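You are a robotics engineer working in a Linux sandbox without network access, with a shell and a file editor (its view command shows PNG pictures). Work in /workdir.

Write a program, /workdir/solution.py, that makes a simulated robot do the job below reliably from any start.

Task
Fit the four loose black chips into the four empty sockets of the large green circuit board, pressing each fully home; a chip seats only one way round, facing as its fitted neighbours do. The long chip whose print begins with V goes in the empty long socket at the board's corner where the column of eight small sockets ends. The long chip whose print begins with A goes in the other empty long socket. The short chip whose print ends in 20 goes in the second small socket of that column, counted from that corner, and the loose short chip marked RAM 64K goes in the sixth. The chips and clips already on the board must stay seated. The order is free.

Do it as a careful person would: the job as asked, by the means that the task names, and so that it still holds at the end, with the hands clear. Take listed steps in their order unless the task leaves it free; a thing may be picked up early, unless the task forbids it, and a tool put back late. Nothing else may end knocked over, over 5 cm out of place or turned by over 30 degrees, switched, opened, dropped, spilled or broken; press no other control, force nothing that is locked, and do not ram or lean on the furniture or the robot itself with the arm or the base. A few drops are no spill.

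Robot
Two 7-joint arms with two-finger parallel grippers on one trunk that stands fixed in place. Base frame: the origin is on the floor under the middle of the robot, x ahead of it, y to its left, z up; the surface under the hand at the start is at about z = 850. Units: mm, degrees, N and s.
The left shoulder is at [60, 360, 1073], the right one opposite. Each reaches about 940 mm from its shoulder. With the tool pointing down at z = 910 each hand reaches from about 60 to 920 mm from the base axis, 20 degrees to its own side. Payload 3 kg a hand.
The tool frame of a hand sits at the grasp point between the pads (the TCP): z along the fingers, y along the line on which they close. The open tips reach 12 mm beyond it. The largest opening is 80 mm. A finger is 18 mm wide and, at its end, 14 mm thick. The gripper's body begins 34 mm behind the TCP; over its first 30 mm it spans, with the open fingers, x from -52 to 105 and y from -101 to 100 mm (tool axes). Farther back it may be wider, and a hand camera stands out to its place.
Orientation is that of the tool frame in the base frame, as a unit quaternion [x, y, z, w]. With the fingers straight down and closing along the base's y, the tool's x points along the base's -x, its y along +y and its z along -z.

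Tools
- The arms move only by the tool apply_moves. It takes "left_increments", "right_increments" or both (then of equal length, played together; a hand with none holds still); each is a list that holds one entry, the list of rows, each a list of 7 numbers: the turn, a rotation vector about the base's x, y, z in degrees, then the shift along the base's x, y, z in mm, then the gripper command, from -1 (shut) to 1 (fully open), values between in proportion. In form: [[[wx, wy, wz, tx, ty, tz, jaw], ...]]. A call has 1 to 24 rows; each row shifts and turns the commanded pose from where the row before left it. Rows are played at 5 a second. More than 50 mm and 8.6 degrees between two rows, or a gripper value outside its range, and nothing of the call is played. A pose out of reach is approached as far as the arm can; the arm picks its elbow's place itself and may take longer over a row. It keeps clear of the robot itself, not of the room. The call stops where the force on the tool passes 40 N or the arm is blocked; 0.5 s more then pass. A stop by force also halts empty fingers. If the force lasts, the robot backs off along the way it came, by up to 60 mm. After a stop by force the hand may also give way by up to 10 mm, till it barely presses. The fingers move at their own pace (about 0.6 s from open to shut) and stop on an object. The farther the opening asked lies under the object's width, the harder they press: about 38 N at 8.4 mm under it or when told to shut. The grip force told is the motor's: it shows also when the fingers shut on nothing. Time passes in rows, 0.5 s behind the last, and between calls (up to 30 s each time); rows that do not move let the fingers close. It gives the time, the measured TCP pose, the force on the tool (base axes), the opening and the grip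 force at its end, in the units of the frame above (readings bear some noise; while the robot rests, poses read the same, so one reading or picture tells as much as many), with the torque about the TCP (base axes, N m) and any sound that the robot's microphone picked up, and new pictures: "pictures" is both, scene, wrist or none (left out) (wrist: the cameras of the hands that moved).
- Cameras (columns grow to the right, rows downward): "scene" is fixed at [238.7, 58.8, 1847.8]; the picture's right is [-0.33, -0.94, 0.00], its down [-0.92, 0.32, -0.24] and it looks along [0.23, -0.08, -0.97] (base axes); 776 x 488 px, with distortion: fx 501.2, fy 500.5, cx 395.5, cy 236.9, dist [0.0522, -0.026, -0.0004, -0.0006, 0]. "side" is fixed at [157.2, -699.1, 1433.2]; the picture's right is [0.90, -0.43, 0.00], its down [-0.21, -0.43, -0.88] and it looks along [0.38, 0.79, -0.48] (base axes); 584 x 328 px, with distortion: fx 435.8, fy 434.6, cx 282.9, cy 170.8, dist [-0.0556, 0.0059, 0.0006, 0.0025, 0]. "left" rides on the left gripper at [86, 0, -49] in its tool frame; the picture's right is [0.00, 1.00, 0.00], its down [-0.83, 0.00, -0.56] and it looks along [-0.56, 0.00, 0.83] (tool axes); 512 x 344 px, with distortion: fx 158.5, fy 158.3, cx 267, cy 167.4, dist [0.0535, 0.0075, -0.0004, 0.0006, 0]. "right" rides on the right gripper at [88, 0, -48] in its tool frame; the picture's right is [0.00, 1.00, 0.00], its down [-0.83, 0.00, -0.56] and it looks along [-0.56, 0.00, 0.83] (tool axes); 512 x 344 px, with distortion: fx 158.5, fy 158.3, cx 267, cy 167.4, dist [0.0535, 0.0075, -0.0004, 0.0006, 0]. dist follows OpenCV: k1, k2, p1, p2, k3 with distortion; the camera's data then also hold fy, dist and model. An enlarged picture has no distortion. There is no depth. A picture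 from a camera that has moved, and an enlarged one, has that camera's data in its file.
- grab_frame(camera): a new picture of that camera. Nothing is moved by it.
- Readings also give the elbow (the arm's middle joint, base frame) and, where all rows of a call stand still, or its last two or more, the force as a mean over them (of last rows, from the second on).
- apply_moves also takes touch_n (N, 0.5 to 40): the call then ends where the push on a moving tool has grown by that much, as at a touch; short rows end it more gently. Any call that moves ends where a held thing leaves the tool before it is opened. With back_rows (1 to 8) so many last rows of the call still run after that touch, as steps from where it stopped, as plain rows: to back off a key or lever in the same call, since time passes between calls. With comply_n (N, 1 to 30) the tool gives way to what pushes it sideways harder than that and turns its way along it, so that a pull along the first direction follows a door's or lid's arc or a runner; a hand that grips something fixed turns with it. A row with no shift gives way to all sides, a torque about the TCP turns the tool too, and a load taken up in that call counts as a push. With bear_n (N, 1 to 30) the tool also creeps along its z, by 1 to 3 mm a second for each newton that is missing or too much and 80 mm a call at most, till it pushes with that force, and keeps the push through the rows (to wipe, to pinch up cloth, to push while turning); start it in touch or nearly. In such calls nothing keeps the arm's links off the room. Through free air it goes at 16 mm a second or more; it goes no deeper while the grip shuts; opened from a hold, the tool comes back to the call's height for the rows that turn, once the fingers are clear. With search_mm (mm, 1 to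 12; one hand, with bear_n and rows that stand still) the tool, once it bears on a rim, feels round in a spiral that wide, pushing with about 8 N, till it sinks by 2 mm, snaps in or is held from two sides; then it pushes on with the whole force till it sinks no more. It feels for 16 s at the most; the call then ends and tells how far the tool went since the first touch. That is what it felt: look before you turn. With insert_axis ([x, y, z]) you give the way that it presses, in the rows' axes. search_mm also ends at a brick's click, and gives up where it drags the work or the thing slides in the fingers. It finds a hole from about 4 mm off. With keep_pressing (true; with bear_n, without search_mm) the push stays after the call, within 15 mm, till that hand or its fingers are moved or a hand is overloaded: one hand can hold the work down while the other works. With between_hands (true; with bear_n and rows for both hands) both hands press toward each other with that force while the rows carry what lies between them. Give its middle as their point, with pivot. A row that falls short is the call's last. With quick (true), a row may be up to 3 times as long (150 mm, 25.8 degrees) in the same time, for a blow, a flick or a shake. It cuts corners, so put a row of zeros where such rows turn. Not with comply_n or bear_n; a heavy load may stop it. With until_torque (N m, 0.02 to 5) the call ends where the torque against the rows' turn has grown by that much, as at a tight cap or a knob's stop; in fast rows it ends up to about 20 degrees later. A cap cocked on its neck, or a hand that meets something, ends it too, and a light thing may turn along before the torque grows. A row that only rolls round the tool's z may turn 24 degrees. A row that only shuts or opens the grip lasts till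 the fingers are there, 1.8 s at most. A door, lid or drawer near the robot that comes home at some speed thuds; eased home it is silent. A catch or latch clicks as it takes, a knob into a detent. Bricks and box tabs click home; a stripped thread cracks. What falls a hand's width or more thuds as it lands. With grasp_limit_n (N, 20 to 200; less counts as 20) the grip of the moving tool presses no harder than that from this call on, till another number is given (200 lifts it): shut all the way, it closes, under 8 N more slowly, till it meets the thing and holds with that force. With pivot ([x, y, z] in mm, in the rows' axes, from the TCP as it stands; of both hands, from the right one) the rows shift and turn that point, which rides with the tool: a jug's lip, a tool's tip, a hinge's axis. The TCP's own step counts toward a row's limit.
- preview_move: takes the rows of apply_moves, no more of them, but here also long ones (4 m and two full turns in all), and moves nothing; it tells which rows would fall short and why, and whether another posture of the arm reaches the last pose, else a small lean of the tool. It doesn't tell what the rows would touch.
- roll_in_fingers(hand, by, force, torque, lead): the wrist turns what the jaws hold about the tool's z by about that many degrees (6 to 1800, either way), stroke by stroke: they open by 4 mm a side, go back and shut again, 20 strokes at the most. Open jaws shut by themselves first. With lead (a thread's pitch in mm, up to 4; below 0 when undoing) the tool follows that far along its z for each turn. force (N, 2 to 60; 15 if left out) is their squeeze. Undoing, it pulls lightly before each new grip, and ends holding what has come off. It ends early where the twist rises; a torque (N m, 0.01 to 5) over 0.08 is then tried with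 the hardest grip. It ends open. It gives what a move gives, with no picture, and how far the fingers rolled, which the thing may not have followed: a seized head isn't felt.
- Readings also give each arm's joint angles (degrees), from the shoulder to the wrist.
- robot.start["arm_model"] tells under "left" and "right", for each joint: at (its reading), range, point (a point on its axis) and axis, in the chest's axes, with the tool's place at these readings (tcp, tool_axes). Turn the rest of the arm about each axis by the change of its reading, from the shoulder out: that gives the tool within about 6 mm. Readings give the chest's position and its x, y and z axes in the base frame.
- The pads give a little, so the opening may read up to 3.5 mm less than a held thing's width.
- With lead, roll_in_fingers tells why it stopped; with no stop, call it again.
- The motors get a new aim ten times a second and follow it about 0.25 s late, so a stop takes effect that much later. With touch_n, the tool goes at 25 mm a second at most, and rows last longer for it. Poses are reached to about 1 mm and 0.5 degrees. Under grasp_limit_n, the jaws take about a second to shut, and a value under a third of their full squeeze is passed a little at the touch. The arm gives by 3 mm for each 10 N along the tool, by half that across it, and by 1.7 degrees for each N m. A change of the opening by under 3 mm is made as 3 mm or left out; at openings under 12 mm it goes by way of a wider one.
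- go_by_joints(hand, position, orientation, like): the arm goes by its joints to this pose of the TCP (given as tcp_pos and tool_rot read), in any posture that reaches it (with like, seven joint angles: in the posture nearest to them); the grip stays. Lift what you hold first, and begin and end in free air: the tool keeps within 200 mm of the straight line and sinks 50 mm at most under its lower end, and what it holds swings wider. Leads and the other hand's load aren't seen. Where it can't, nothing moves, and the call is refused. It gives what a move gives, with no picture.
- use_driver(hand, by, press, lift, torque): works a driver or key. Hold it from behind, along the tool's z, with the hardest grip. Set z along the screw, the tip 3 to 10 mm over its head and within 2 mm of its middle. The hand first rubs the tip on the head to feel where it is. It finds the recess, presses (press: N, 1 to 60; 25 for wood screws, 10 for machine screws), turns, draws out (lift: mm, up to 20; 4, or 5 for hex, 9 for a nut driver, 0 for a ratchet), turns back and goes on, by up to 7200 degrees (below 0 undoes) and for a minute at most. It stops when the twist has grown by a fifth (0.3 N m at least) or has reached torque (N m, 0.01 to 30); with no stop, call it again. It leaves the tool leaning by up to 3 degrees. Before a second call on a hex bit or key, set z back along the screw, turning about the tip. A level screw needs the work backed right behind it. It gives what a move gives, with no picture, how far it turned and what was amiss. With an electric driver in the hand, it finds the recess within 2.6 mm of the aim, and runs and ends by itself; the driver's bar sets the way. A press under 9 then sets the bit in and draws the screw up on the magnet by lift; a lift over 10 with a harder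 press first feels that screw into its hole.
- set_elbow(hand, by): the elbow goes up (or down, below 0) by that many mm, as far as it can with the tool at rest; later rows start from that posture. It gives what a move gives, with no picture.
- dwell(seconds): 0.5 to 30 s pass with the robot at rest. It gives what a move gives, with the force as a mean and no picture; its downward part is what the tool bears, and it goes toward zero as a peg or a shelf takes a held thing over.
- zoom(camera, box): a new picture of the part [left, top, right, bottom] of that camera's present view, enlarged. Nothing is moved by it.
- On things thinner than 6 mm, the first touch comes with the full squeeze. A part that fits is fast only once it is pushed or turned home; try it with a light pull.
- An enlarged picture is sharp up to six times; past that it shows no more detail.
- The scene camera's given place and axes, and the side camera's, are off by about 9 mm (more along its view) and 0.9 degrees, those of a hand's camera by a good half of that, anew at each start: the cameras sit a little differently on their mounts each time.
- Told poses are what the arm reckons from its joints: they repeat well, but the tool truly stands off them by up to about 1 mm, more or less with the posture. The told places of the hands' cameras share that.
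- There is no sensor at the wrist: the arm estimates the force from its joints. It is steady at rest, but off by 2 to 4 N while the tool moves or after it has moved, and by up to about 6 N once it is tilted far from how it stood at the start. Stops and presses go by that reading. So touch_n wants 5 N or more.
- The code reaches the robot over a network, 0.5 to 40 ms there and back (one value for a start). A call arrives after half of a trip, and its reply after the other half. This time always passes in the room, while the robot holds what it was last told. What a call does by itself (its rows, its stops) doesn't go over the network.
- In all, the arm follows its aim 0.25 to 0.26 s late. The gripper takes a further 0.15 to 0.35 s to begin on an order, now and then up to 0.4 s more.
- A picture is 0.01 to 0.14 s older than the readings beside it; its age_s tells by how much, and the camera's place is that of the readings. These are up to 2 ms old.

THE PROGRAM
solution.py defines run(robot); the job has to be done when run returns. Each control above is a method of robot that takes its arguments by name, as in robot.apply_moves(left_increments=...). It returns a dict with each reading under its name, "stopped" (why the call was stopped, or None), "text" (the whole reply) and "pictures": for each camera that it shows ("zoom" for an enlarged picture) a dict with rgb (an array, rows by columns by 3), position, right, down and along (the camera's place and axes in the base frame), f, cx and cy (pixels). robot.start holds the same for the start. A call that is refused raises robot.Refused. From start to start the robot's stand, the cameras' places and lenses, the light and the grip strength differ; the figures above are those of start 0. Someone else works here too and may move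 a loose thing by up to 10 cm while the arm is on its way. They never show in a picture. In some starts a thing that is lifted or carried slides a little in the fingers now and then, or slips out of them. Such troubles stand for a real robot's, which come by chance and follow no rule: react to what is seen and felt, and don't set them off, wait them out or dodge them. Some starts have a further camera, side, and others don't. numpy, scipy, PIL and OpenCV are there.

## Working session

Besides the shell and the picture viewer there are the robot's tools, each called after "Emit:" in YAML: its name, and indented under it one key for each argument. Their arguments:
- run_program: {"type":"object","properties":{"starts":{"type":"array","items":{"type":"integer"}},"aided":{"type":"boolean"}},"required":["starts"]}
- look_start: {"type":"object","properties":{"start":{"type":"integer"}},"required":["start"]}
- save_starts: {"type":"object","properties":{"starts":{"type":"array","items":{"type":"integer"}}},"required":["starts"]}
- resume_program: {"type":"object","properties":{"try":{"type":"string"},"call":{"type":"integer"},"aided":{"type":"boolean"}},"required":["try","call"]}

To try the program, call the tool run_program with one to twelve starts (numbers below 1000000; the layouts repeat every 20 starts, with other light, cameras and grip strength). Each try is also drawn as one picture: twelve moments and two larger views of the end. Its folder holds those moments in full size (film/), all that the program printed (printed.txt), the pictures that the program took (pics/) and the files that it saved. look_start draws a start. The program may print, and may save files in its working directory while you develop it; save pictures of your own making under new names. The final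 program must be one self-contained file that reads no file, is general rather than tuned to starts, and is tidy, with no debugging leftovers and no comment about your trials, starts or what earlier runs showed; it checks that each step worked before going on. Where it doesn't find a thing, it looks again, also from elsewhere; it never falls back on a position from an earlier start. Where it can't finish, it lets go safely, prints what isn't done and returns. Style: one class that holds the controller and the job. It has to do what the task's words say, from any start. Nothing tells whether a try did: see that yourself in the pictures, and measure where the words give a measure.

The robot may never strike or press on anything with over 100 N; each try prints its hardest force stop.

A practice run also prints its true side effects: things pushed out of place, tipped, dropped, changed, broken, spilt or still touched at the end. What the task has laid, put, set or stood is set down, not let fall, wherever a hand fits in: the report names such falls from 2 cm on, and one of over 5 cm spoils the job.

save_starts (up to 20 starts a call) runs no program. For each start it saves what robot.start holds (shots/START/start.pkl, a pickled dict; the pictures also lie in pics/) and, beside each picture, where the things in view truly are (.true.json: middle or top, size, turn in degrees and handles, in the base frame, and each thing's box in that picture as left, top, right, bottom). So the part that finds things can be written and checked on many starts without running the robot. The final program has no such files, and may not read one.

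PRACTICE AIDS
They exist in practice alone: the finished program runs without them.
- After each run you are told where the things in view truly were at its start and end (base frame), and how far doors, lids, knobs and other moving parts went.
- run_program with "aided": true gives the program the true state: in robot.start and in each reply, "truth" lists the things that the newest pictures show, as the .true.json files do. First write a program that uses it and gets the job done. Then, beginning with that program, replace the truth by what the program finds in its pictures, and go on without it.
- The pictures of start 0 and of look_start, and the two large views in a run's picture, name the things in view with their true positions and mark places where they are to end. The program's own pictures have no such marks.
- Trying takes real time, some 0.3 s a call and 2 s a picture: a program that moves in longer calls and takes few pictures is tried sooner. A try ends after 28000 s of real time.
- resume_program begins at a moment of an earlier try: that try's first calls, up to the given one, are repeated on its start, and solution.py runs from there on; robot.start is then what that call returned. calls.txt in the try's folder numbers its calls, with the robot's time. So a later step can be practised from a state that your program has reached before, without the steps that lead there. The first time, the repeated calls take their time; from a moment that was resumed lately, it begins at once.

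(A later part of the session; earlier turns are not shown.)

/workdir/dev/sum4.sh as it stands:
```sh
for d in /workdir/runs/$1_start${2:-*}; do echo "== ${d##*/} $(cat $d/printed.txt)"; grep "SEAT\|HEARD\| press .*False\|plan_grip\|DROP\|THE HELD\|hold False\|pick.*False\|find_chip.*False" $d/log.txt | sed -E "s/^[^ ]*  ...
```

Emit:
run_program:
  starts: [112,113,114,115,116,117]
  aided: true

```text
start 112: the program ran to its end; ended at 1442 s after 997 calls; force stops 0; side effects: ram tipped; picture: runs/025_start112/film.png
truly, at the start (base frame, mm): circuit board middle [643.0, -116.0, 865.0], turned -90.0 degrees; tester socket lever middle [535.0, 289.0, 901.0], turned to 0.0 degrees (shut 0.0, open 85.0); test key middle [542.0, 230.0, 878.0], slid to -0.0 (shut 0.0, open 2.0); block battery middle [620.0, 269.0, 888.0], turned -90.0 degrees; memory chip tester middle [568.0, 260.0, 872.0], turned -90.0 degrees; block battery middle [602.0, 336.0, 858.0], turned -6.0 degrees; eraser timer dial middle [674.0, 338.0, 884.0], turned to 0.0 degrees (shut 0.0, open 270.0); windowed chip middle [541.0, 378.0, 859.0], turned -87.0 degrees; eraser start key middle [682.0, 384.0, 909.0], slid to -0.0 (shut 0.0, open 2.0); windowed chip middle [503.0, 378.0, 859.0], turned -92.0 degrees; chip tray middle [522.0, 400.0, 854.0], turned -90.0 degrees; processor chip middle [572.0, -126.0, 861.0], turned -90.0 degrees; ultraviolet eraser middle [741.0, 384.0, 889.0], turned -90.0 degrees; sound chip middle [400.0, -100.0, 854.0], turned -90.0 degrees; spare memory chip middle [420.0, 100.0, 853.0], turned -90.0 degrees; display chip middle [572.0, -63.0, 861.0], turned -90.0 degrees
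truly, at the end (base frame, mm): circuit board middle [644.0, -117.0, 865.0], turned -90.0 degrees; windowed chip middle [503.0, 378.0, 859.0], turned -92.0 degrees; red test probe middle [484.0, -466.0, 856.0], turned -90.0 degrees; tester socket lever middle [535.0, 289.0, 901.0], turned to 0.0 degrees (shut 0.0, open 85.0); red banana plug middle [516.0, -445.0, 855.0], turned 63.0 degrees; chip tray middle [522.0, 400.0, 854.0], turned -90.0 degrees; windowed chip middle [541.0, 378.0, 859.0], turned -87.0 degrees; black test probe middle [556.0, -466.0, 856.0], turned -90.0 degrees; black banana plug middle [588.0, -445.0, 855.0], turned 82.0 degrees; flux brush middle [492.0, 600.0, 860.0], turned -86.0 degrees; block battery middle [602.0, 336.0, 858.0], turned -6.0 degrees; eraser start key middle [682.0, 384.0, 909.0], slid to -0.0 (shut 0.0, open 2.0); test key middle [542.0, 230.0, 878.0], slid to -0.0 (shut 0.0, open 2.0); cartridge middle [609.0, 523.0, 860.0], turned -85.0 degrees; memory chip tester middle [568.0, 260.0, 872.0], turned -90.0 degrees; block battery middle [620.0, 269.0, 888.0], turned -90.0 degrees
truly, parts that move: tester socket lever turns from 0 (shut) to 85 (open) degrees: 0 at the start, 0 to 0 on the way, 0 at the end; test key slides from 0 (shut) to 2 (open) mm: -0 at the start, -0 to -0 on the way, -0 at the end; eraser timer dial turns from 0 (shut) to 270 (open) degrees: 0 at the start, 0 to 0 on the way, 0 at the end; eraser start key slides from 0 (shut) to 2 (open) mm: -0 at the start, -0 to -0 on the way, -0 at the end; channel switch slides from 0 (shut) to 4 (open) mm: 0 at the start, 0 to 0 on the way, 0 at the end; colour trimmer turns from 0 (shut) to 240 (open) degrees: 40 at the start, 40 to 40 on the way, 40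 at the end; board power switch turns from 0 (shut) to 22 (open) degrees: -0 at the start, -0 to -0 on the way, -0 at the end; multimeter dial turns from 0 (shut) to 150 (open) degrees: -0 at the start, -0 to -0 on the way, -0 at the end
Not done: the chip marked "64K" is not seated in its socket.

start 113: the program ran to its end; ended at 1174 s after 698 calls; force stops 0; side effects: spare ram tipped; picture: runs/025_start113/film.png
truly, at the start (base frame, mm): circuit board middle [693.0, -116.0, 865.0], turned -90.0 degrees; tester socket lever middle [585.0, 290.0, 901.0], turned to 0.0 degrees (shut 0.0, open 85.0); test key middle [592.0, 230.0, 878.0], slid to -0.0 (shut 0.0, open 2.0); block battery middle [670.0, 270.0, 888.0], turned -90.0 degrees; memory chip tester middle [618.0, 260.0, 872.0], turned -90.0 degrees; eraser timer dial middle [724.0, 338.0, 884.0], turned to 0.0 degrees (shut 0.0, open 270.0); block battery middle [652.0, 336.0, 858.0], turned -6.0 degrees; colour trimmer middle [633.0, 45.0, 860.0], turned to 40.0 degrees (shut 0.0, open 240.0); U16 memory chip middle [654.0, 36.0, 861.0], turned -90.0 degrees; eraser start key middle [732.0, 384.0, 909.0], slid to -0.0 (shut 0.0, open 2.0); U14 memory chip middle [679.0, 36.0, 861.0], turned -90.0 degrees; U13 memory chip middle [692.0, 36.0, 861.0], turned -90.0 degrees; U12 memory chip middle [705.0, 36.0, 861.0], turned -90.0 degrees; windowed chip middle [591.0, 378.0, 859.0], turned -87.0 degrees; spare memory chip middle [470.0, 100.0, 853.0], turned -90.0 degrees; U10 memory chip middle [732.0, 36.0, 861.0], turned -90.0 degrees
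truly, at the end (base frame, mm): circuit board middle [697.0, -119.0, 865.0], turned -90.0 degrees; red test probe middle [534.0, -466.0, 856.0], turned -90.0 degrees; windowed chip middle [553.0, 378.0, 859.0], turned -92.0 degrees; red banana plug middle [566.0, -445.0, 855.0], turned 63.0 degrees; tester socket lever middle [585.0, 290.0, 901.0], turned to 0.0 degrees (shut 0.0, open 85.0); chip tray middle [572.0, 400.0, 854.0], turned -90.0 degrees; windowed chip middle [591.0, 378.0, 859.0], turned -87.0 degrees; black test probe middle [606.0, -466.0, 856.0], turned -90.0 degrees; flux brush middle [542.0, 600.0, 860.0], turned -86.0 degrees; black banana plug middle [638.0, -445.0, 855.0], turned 82.0 degrees; test key middle [592.0, 230.0, 878.0], slid to -0.0 (shut 0.0, open 2.0); block battery middle [652.0, 336.0, 858.0], turned -6.0 degrees; memory chip tester middle [618.0, 260.0, 872.0], turned -90.0 degrees; cartridge middle [659.0, 523.0, 860.0], turned -85.0 degrees; block battery middle [670.0, 270.0, 888.0], turned -90.0 degrees; eraser start key middle [732.0, 384.0, 909.0], slid to -0.0 (shut 0.0, open 2.0)
truly, parts that move: tester socket lever turns from 0 (shut) to 85 (open) degrees: 0 at the start, 0 to 0 on the way, 0 at the end; test key slides from 0 (shut) to 2 (open) mm: -0 at the start, -0 to -0 on the way, -0 at the end; eraser timer dial turns from 0 (shut) to 270 (open) degrees: 0 at the start, 0 to 0 on the way, 0 at the end; colour trimmer turns from 0 (shut) to 240 (open) degrees: 40 at the start, 40 to 40 on the way, 40 at the end; eraser start key slides from 0 (shut) to 2 (open) mm: -0 at the start, -0 to -0 on the way, -0 at the end; channel switch slides from 0 (shut) to 4 (open) mm: 0 at the start, 0 to 0 on the way, 0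 at the end; board power switch turns from 0 (shut) to 22 (open) degrees: -0 at the start, -0 to -0 on the way, -0 at the end
Not done: the chip marked "20" is not seated in its socket.

start 114: the program ran to its end; ended at 822 s after 568 calls; force stops 0; side effects: none; picture: runs/025_start114/film.png
truly, at the start (base frame, mm): circuit board middle [693.0, -116.0, 865.0], turned -90.0 degrees; block battery middle [670.0, 269.0, 888.0], turned -90.0 degrees; test key middle [592.0, 230.0, 878.0], slid to -0.0 (shut 0.0, open 2.0); memory chip tester middle [618.0, 260.0, 872.0], turned -90.0 degrees; eraser start key middle [732.0, 384.0, 909.0], slid to -0.0 (shut 0.0, open 2.0); windowed chip middle [591.0, 378.0, 859.0], turned -87.0 degrees; block battery middle [652.0, 336.0, 858.0], turned -6.0 degrees; windowed chip middle [553.0, 378.0, 859.0], turned -92.0 degrees; eraser timer dial middle [724.0, 338.0, 884.0], turned to 0.0 degrees (shut 0.0, open 270.0); chip tray middle [572.0, 400.0, 854.0], turned -90.0 degrees; processor chip middle [622.0, -126.0, 861.0], turned -90.0 degrees; red crocodile clip middle [712.0, -58.0, 886.0], turned -90.0 degrees; ultraviolet eraser middle [791.0, 384.0, 889.0], turned -90.0 degrees; display chip middle [622.0, -63.0, 861.0], turned -90.0 degrees; eraser drawer middle [766.0, 410.0, 869.0], slid to 0.0 (shut 0.0, open 85.0); silicone work mat middle [738.0, -112.0, 852.0], turned -91.0 degrees
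truly, at the end (base frame, mm): circuit board middle [694.0, -117.0, 865.0], turned -90.0 degrees; red test probe middle [534.0, -466.0, 856.0], turned -90.0 degrees; windowed chip middle [553.0, 378.0, 859.0], turned -92.0 degrees; red banana plug middle [566.0, -445.0, 855.0], turned 63.0 degrees; chip tray middle [572.0, 400.0, 854.0], turned -90.0 degrees; windowed chip middle [591.0, 378.0, 859.0], turned -87.0 degrees; black test probe middle [606.0, -466.0, 856.0], turned -90.0 degrees; flux brush middle [542.0, 600.0, 860.0], turned -86.0 degrees; black banana plug middle [638.0, -445.0, 855.0], turned 82.0 degrees; test key middle [592.0, 230.0, 878.0], slid to -0.0 (shut 0.0, open 2.0); block battery middle [652.0, 336.0, 858.0], turned -6.0 degrees; memory chip tester middle [618.0, 260.0, 872.0], turned -90.0 degrees; cartridge middle [659.0, 523.0, 860.0], turned -85.0 degrees; block battery middle [670.0, 269.0, 888.0], turned -90.0 degrees; eraser start key middle [732.0, 384.0, 909.0], slid to -0.0 (shut 0.0, open 2.0); brass wool tip cleaner middle [695.0, -472.0, 864.0], turned -90.0 degrees
truly, parts that move: test key slides from 0 (shut) to 2 (open) mm: -0 at the start, -0 to -0 on the way, -0 at the end; eraser start key slides from 0 (shut) to 2 (open) mm: -0 at the start, -0 to -0 on the way, -0 at the end; eraser timer dial turns from 0 (shut) to 270 (open) degrees: 0 at the start, 0 to 0 on the way, 0 at the end; eraser drawer slides from 0 (shut) to 85 (open) mm: 0 at the start, 0 to 0 on the way, 0 at the end; tester socket lever turns from 0 (shut) to 85 (open) degrees: 0 at the start, 0 to 0 on the way, 0 at the end; channel switch slides from 0 (shut) to 4 (open) mm: 0 at the start, 0 to 0 on the way, 0 at the end; colour trimmer turns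 from 0 (shut) to 240 (open) degrees: 40 at the start, 40 to 40 on the way, 40 at the end; board power switch turns from 0 (shut) to 22 (open) degrees: -0 at the start, -0 to -0 on the way, -0 at the end

start 115: the program ran to its end; ended at 731 s after 518 calls; force stops 0; side effects: none; picture: runs/025_start115/film.png
truly, at the start (base frame, mm): circuit board middle [693.0, -116.0, 865.0], turned -90.0 degrees; tester socket lever middle [585.0, 289.0, 901.0], turned to 0.0 degrees (shut 0.0, open 85.0); block battery middle [670.0, 269.0, 888.0], turned -90.0 degrees; test key middle [592.0, 230.0, 878.0], slid to -0.0 (shut 0.0, open 2.0); memory chip tester middle [618.0, 260.0, 872.0], turned -90.0 degrees; eraser timer dial middle [724.0, 338.0, 884.0], turned to 0.0 degrees (shut 0.0, open 270.0); block battery middle [652.0, 336.0, 858.0], turned -6.0 degrees; eraser start key middle [732.0, 384.0, 909.0], slid to -0.0 (shut 0.0, open 2.0); colour trimmer middle [633.0, 44.0, 860.0], turned to 40.0 degrees (shut 0.0, open 240.0); U16 memory chip middle [654.0, 36.0, 861.0], turned -90.0 degrees; windowed chip middle [591.0, 378.0, 859.0], turned -87.0 degrees; U14 memory chip middle [679.0, 36.0, 861.0], turned -90.0 degrees; U13 memory chip middle [692.0, 36.0, 861.0], turned -90.0 degrees; sound chip middle [450.0, -100.0, 854.0], turned -90.0 degrees; jumper clip middle [811.0, 178.0, 855.0], turned -90.0 degrees; U12 memory chip middle [705.0, 36.0, 861.0], turned -90.0 degrees
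truly, at the end (base frame, mm): circuit board middle [694.0, -116.0, 865.0], turned -90.0 degrees; red test probe middle [534.0, -466.0, 856.0], turned -90.0 degrees; windowed chip middle [553.0, 378.0, 859.0], turned -92.0 degrees; red banana plug middle [566.0, -445.0, 855.0], turned 63.0 degrees; tester socket lever middle [585.0, 289.0, 901.0], turned to 0.0 degrees (shut 0.0, open 85.0); chip tray middle [572.0, 400.0, 854.0], turned -90.0 degrees; windowed chip middle [591.0, 378.0, 859.0], turned -87.0 degrees; black test probe middle [606.0, -466.0, 856.0], turned -90.0 degrees; flux brush middle [542.0, 600.0, 860.0], turned -86.0 degrees; black banana plug middle [638.0, -445.0, 855.0], turned 82.0 degrees; test key middle [592.0, 230.0, 878.0], slid to -0.0 (shut 0.0, open 2.0); block battery middle [652.0, 336.0, 858.0], turned -6.0 degrees; memory chip tester middle [618.0, 260.0, 872.0], turned -90.0 degrees; cartridge middle [659.0, 523.0, 860.0], turned -85.0 degrees; block battery middle [670.0, 269.0, 888.0], turned -90.0 degrees; eraser start key middle [732.0, 384.0, 909.0], slid to -0.0 (shut 0.0, open 2.0)
truly, parts that move: tester socket lever turns from 0 (shut) to 85 (open) degrees: 0 at the start, 0 to 0 on the way, 0 at the end; test key slides from 0 (shut) to 2 (open) mm: -0 at the start, -0 to -0 on the way, -0 at the end; eraser timer dial turns from 0 (shut) to 270 (open) degrees: 0 at the start, 0 to 0 on the way, 0 at the end; eraser start key slides from 0 (shut) to 2 (open) mm: -0 at the start, -0 to -0 on the way, -0 at the end; colour trimmer turns from 0 (shut) to 240 (open) degrees: 40 at the start, 40 to 40 on the way, 40 at the end; channel switch slides from 0 (shut) to 4 (open) mm: 0 at the start, 0 to 0 on the way, 0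 at the end; board power switch turns from 0 (shut) to 22 (open) degrees: -0 at the start, -0 to -0 on the way, -0 at the end; multimeter dial turns from 0 (shut) to 150 (open) degrees: -0 at the start, -0 to -0 on the way, -0 at the end
Not done: the chip marked "20" is not seated in its socket.

start 116: the program ran to its end; ended at 911 s after 815 calls; force stops 0; side effects: none; picture: runs/025_start116/film.png
truly, at the start (base frame, mm): circuit board middle [693.0, -116.0, 865.0], turned -90.0 degrees; test key middle [592.0, 230.0, 878.0], slid to -0.0 (shut 0.0, open 2.0); block battery middle [670.0, 269.0, 888.0], turned -90.0 degrees; memory chip tester middle [618.0, 260.0, 872.0], turned -90.0 degrees; eraser timer dial middle [724.0, 338.0, 884.0], turned to 0.0 degrees (shut 0.0, open 270.0); block battery middle [652.0, 336.0, 858.0], turned -6.0 degrees; eraser start key middle [732.0, 384.0, 909.0], slid to -0.0 (shut 0.0, open 2.0); processor chip middle [622.0, -126.0, 861.0], turned -90.0 degrees; colour trimmer middle [633.0, 44.0, 860.0], turned to 40.0 degrees (shut 0.0, open 240.0); windowed chip middle [591.0, 378.0, 859.0], turned -87.0 degrees; U16 memory chip middle [654.0, 36.0, 861.0], turned -90.0 degrees; windowed chip middle [553.0, 378.0, 859.0], turned -92.0 degrees; sound chip middle [450.0, -100.0, 854.0], turned -90.0 degrees; red banana plug middle [566.0, -445.0, 855.0], turned 63.0 degrees; U14 memory chip middle [679.0, 36.0, 861.0], turned -90.0 degrees; spare memory chip middle [470.0, 100.0, 853.0], turned -90.0 degrees
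truly, at the end (base frame, mm): circuit board middle [694.0, -117.0, 865.0], turned -90.0 degrees; red test probe middle [534.0, -466.0, 856.0], turned -90.0 degrees; windowed chip middle [553.0, 378.0, 859.0], turned -92.0 degrees; red banana plug middle [566.0, -445.0, 855.0], turned 63.0 degrees; chip tray middle [572.0, 400.0, 854.0], turned -90.0 degrees; windowed chip middle [591.0, 378.0, 859.0], turned -87.0 degrees; black test probe middle [606.0, -466.0, 856.0], turned -90.0 degrees; flux brush middle [542.0, 600.0, 860.0], turned -86.0 degrees; black banana plug middle [638.0, -445.0, 855.0], turned 82.0 degrees; test key middle [592.0, 230.0, 878.0], slid to -0.0 (shut 0.0, open 2.0); block battery middle [652.0, 336.0, 858.0], turned -6.0 degrees; memory chip tester middle [618.0, 260.0, 872.0], turned -90.0 degrees; cartridge middle [659.0, 523.0, 860.0], turned -85.0 degrees; block battery middle [670.0, 269.0, 888.0], turned -90.0 degrees; eraser start key middle [732.0, 384.0, 909.0], slid to -0.0 (shut 0.0, open 2.0); brass wool tip cleaner middle [695.0, -472.0, 864.0], turned -90.0 degrees
truly, parts that move: test key slides from 0 (shut) to 2 (open) mm: -0 at the start, -0 to -0 on the way, -0 at the end; eraser timer dial turns from 0 (shut) to 270 (open) degrees: 0 at the start, 0 to 0 on the way, 0 at the end; eraser start key slides from 0 (shut) to 2 (open) mm: -0 at the start, -0 to -0 on the way, -0 at the end; colour trimmer turns from 0 (shut) to 240 (open) degrees: 40 at the start, 40 to 40 on the way, 40 at the end; tester socket lever turns from 0 (shut) to 85 (open) degrees: 0 at the start, 0 to 0 on the way, 0 at the end; channel switch slides from 0 (shut) to 4 (open) mm: 0 at the start, 0 to 0 on the way, 0 at the end; board power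 switch turns from 0 (shut) to 22 (open) degrees: -0 at the start, -0 to -0 on the way, -0 at the end; multimeter dial turns from 0 (shut) to 150 (open) degrees: -0 at the start, -0 to -0 on the way, -0 at the end
Not done: the chip marked "A" is not seated in its socket.

start 117: the program ran to its end; ended at 671 s after 464 calls; force stops 0; side effects: none; picture: runs/025_start117/film.png
truly, at the start (base frame, mm): circuit board middle [693.0, -116.0, 865.0], turned -90.0 degrees; tester socket lever middle [585.0, 289.0, 901.0], turned to 0.0 degrees (shut 0.0, open 85.0); test key middle [592.0, 230.0, 878.0], slid to -0.0 (shut 0.0, open 2.0); block battery middle [670.0, 269.0, 888.0], turned -90.0 degrees; memory chip tester middle [618.0, 260.0, 872.0], turned -90.0 degrees; eraser timer dial middle [724.0, 338.0, 884.0], turned to 0.0 degrees (shut 0.0, open 270.0); block battery middle [652.0, 336.0, 858.0], turned -6.0 degrees; eraser start key middle [732.0, 384.0, 909.0], slid to -0.0 (shut 0.0, open 2.0); colour trimmer middle [633.0, 44.0, 860.0], turned to 40.0 degrees (shut 0.0, open 240.0); U16 memory chip middle [654.0, 36.0, 861.0], turned -90.0 degrees; windowed chip middle [591.0, 378.0, 859.0], turned -87.0 degrees; U14 memory chip middle [679.0, 36.0, 861.0], turned -90.0 degrees; windowed chip middle [553.0, 378.0, 859.0], turned -92.0 degrees; U13 memory chip middle [692.0, 36.0, 861.0], turned -90.0 degrees; spare memory chip middle [470.0, 100.0, 853.0], turned -90.0 degrees; U12 memory chip middle [705.0, 36.0, 861.0], turned -90.0 degrees
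truly, at the end (base frame, mm): circuit board middle [694.0, -117.0, 865.0], turned -90.0 degrees; red test probe middle [534.0, -466.0, 856.0], turned -90.0 degrees; windowed chip middle [553.0, 378.0, 859.0], turned -92.0 degrees; red banana plug middle [566.0, -445.0, 855.0], turned 63.0 degrees; tester socket lever middle [585.0, 289.0, 901.0], turned to 0.0 degrees (shut 0.0, open 85.0); chip tray middle [572.0, 400.0, 854.0], turned -90.0 degrees; windowed chip middle [591.0, 378.0, 859.0], turned -87.0 degrees; black test probe middle [606.0, -466.0, 856.0], turned -90.0 degrees; flux brush middle [542.0, 600.0, 860.0], turned -86.0 degrees; black banana plug middle [638.0, -445.0, 855.0], turned 82.0 degrees; test key middle [592.0, 230.0, 878.0], slid to -0.0 (shut 0.0, open 2.0); block battery middle [652.0, 336.0, 858.0], turned -6.0 degrees; memory chip tester middle [618.0, 260.0, 872.0], turned -90.0 degrees; cartridge middle [659.0, 523.0, 860.0], turned -85.0 degrees; block battery middle [670.0, 269.0, 888.0], turned -90.0 degrees; eraser start key middle [732.0, 384.0, 909.0], slid to -0.0 (shut 0.0, open 2.0)
truly, parts that move: tester socket lever turns from 0 (shut) to 85 (open) degrees: 0 at the start, 0 to 0 on the way, 0 at the end; test key slides from 0 (shut) to 2 (open) mm: -0 at the start, -0 to -0 on the way, -0 at the end; eraser timer dial turns from 0 (shut) to 270 (open) degrees: 0 at the start, 0 to 0 on the way, 0 at the end; eraser start key slides from 0 (shut) to 2 (open) mm: -0 at the start, -0 to -0 on the way, -0 at the end; colour trimmer turns from 0 (shut) to 240 (open) degrees: 40 at the start, 40 to 40 on the way, 40 at the end; channel switch slides from 0 (shut) to 4 (open) mm: 0 at the start, 0 to 0 on the way, 0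 at the end; board power switch turns from 0 (shut) to 22 (open) degrees: -0 at the start, -0 to -0 on the way, -0 at the end; multimeter dial turns from 0 (shut) to 150 (open) degrees: -0 at the start, -0 to -0 on the way, -0 at the end
```

```bash
cd /workdir; sh dev/sum4.sh 025; for d in runs/025*; do echo -n "${d##*t} A-likeness: "; grep "likeness .*,A," $d/log.txt | awk '$NF>0.45{printf "%s ",$NF}'; echo -n " | V: "; grep "likeness .*,V," $d/log.txt | awk '$NF>0.45{printf "%s ",$NF}'; echo; done
```

```text
== 025_start112 Not done: the chip marked "64K" is not seated in its socket.
G(400,-1)t1 T0;>> DROP V False [-0.1 27.7 17.7 -0.0 0.0 -0.1];G(544,0)t1 T0;G(400,-1)t1 T0;SEAT V(-0.3 0.0 0.6);6  snap;G(420,100)t1 F0;LEFT;>> DROP 20 True [25.5 -1.3 17.2 0.1 -0.2 17.4];G(614,73)t16 T0;G(421,103)t1 F0;SEAT 20(0.5 0.1 0.2);6  snap;G(350,60)t0 F0;>> DROP 64K False [11.8 0.9 18.2 -0.1 -0.1 -0.1];find_chip 64K = False;G(400,-100)t1 T0;>> DROP A True [-1.1 58.2 18.3 0.0 -0.2 19.6];G(547,-196)t2 T0;G(400,-99)t1 T0;SEAT A(-1.4 -0.6 -0.1);6  snap;G(610,6)t0 T8;NOPICK;G(610,7)t1 T0;NOPICK;G(610,7)t1 T0;NOPICK;G(610,7)t0 T8;NOPICK;G(610,7)t0 T8;NOPICK;
== 025_start113 Not done: the chip marked "20" is not seated in its socket.
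G(450,-0)t1 T0;>> DROP V True [2.4 8.2 18.2 -0.1 -0.1 5.9];G(613,3)t2 T0;G(450,-1)t1 T0;SEAT V(0.0 0.3 0.9);6  snap;G(470,100)t1 F0;>> DROP 20 True [11.4 4.6 18.2 -0.1 0.0 10.5];G(666,36)t4 False;SEAT 20(0.2 0.8 0.9);press 20 = False;G(668,35)t4 False;SEAT 20(0.0 -0.7 -0.1);press 20 = False;G(668,35)t5 False;SEAT 20(-0.3 -0.8 -0;press 20 = False;G(669,35)t3 False;SEAT 20(0.1 -0.7 -0.3);press 20 = False;G(670,34)t3 False;SEAT 20(-0.2 -0.6 -0.1);press 20 = False;G(400,60)t1 F0;>> DROP 64K True [21.8 1.4 16.8 0.1 0.1 -16.5];G(723,57)t1 T0;G(401,54)t0 F0;SEAT 64K(-0.1 -0.1 -0.2);6  snap;G(450,-100)t1 T0;hold False [0.8 -0.0 -11.2 -0.0 0.6 0.1] q0.86;G(450,-100)t0 T0;>> DROP A False [-1.0 62.9 17.4 -0.1 -0.1 -0.2];G(596,-196)t2 T0;G(451,-99)t1 T0;SEAT A(-0.4 -0.7 0.9);6  snap;
== 025_start114 
G(450,0)t1 T0;>> DROP V True [-4.6 35.2 18.1 0.1 0.0 5.2];G(563,-3)t177 F0;G(429,-0)t88 F-20;G(441,1)t0 T0;SEAT V(0.4 0.9 -0.2);6  snap;G(469,100)t1 F0;>> DROP 20 False [34.2 0.3 18.9 0.2 -0.4 0.4];G(666,87)t180 F0;G(456,100)t169 F-20;G(483,103)t89 F0;G(479,100)t89 F35;G(477,101)t1 F0;G(476,102)t1 F0;SEAT 20(0.3 -1.9 0;6  snap;G(399,60)t1 F0;>> DROP 64K False [18.5 0.2 18.7 0.0 0.1 -0.0];G(719,58)t1 T0;LEFT;G(443,64)t1 F0;SEAT 64K(0.0 0.6 0.5);6  snap;G(451,-99)t1 T0;>> DROP A False [-0.3 52.2 17.3 0.2 0.4 0.0];G(604,-192)t2 T0;G(451,-100)t1 T0;SEAT A(0.0 -0.6 1.1);28  snap;
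== 025_start115 Not done: the chip marked "20" is not seated in its socket.
G(450,-0)t1 T0;>> DROP V True [-4.5 30.5 18.3 0.3 -0.3 -19.6];G(592,-2)t3 T0;G(450,-0)t0 T0;SEAT V(0.7 -0.3 0.2);28  snap;G(470,100)t1 F0;>> DROP 20 True [-1.7 -2.5 17.6 0.2 0.2 -11.3];G(666,33)t1 False;G(666,33)t1 False;G(666,33)t1 False;G(666,33)t1 False;G(666,33)t1 False;G(400,60)t1 F0;>> DROP 64K True [23.6 -4.4 17.3 0.2 0.4 -10.4];G(712,56)t1 T0;G(400,56)t1 F0;SEAT 64K(-0.3 -0.1 -0.2);6  snap;G(449,-100)t0 T0;>> DROP A True [-1.7 21.0 17.7 -0.1 -0.2 -0.2];G(636,-196)t43 F0;G(443,-100)t0 T0;SEAT A(-0.5 -0.1 -0.4);6  snap;
== 025_start116 Not done: the chip marked "A" is not seated in its socket.
G(450,-0)t0 T0;>> DROP V True [3.8 31.9 18.7 -0.2 0.2 4.0];G(574,5)t76 F0;G(449,1)t0 T0;SEAT V(1.4 -0.4 0;6  snap;G(470,100)t1 F0;>> DROP 20 False [22.4 0.3 17.3 -0.0 0.1 0.1];G(666,58)t2 T0;LEFT;G(526,96)t2 F0;SEAT 20(0.0 0.2 0.4);6  snap;G(400,60)t0 F0;LEFT;G(503,88)t1 F0;LEFT;G(683,92)t1 F0;>> DROP 64K False [22.7 0.0 17.9 -0.1 0.4 -0.2];G(719,58)t1 T0;G(399,58)t0 F0;SEAT 64K(0.6 0.9 -0.7);6  snap;G(450,-99)t0 T0;>> DROP A True [0.9 33.1 17.6 0.1 0.1 2.6];G(622,-192)t1 False;find_chip A = False;find_chip A = False;
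== 025_start117 
G(450,-0)t1 T0;>> DROP V False [0.6 32.0 17.4 0.0 -0.3 0.3];G(589,1)t2 T0;G(450,0)t1 T0;SEAT V(-0.8 0.2 0.5);28  snap;G(470,100)t1 F0;>> DROP 20 False [14.7 -0.0 16.5 0.0 -0.1 -0.3];G(667,58)t1 T0;G(470,99)t1 F0;SEAT 20(0.9 0.7 1.7);6  snap;G(400,60)t1 F0;>> DROP 64K False [13.2 -0.0 17.7 0.1 0.0 -0.1];G(719,52)t86 False;G(719,52)t12 T8;G(404,51)t89 F35;G(407,59)t1 F0;SEAT 64K(-0.7 0.0 0.1);6  snap;G(449,-99)t1 T0;>> DROP A False [-0.3 1.5 18.2 0.1 -0.1 0.3];SEAT A(-1.0 1.4 0.4);6  snap;
112 A-likeness: 0.92 0.92 0.90 0.94 0.92  | V: 0.97 0.97 0.97 0.97 0.96 
113 A-likeness: 0.95 0.94 0.94 0.93 0.94 0.94 0.95  | V: 0.97 0.97 0.96 0.96 0.97 
114 A-likeness: 0.95 0.87 0.86 0.94 0.88  | V: 0.97 0.97 0.97 0.97 
115 A-likeness: 0.94 0.94 0.93 0.93  | V: 0.97 0.96 0.97 0.96 0.97 
116 A-likeness: 0.93 0.92 0.91  | V: 0.96 0.96 0.96 0.97 
117 A-likeness: 0.94 0.92 0.92  | V: 0.97 0.96 0.96 0.96 0.97 
```

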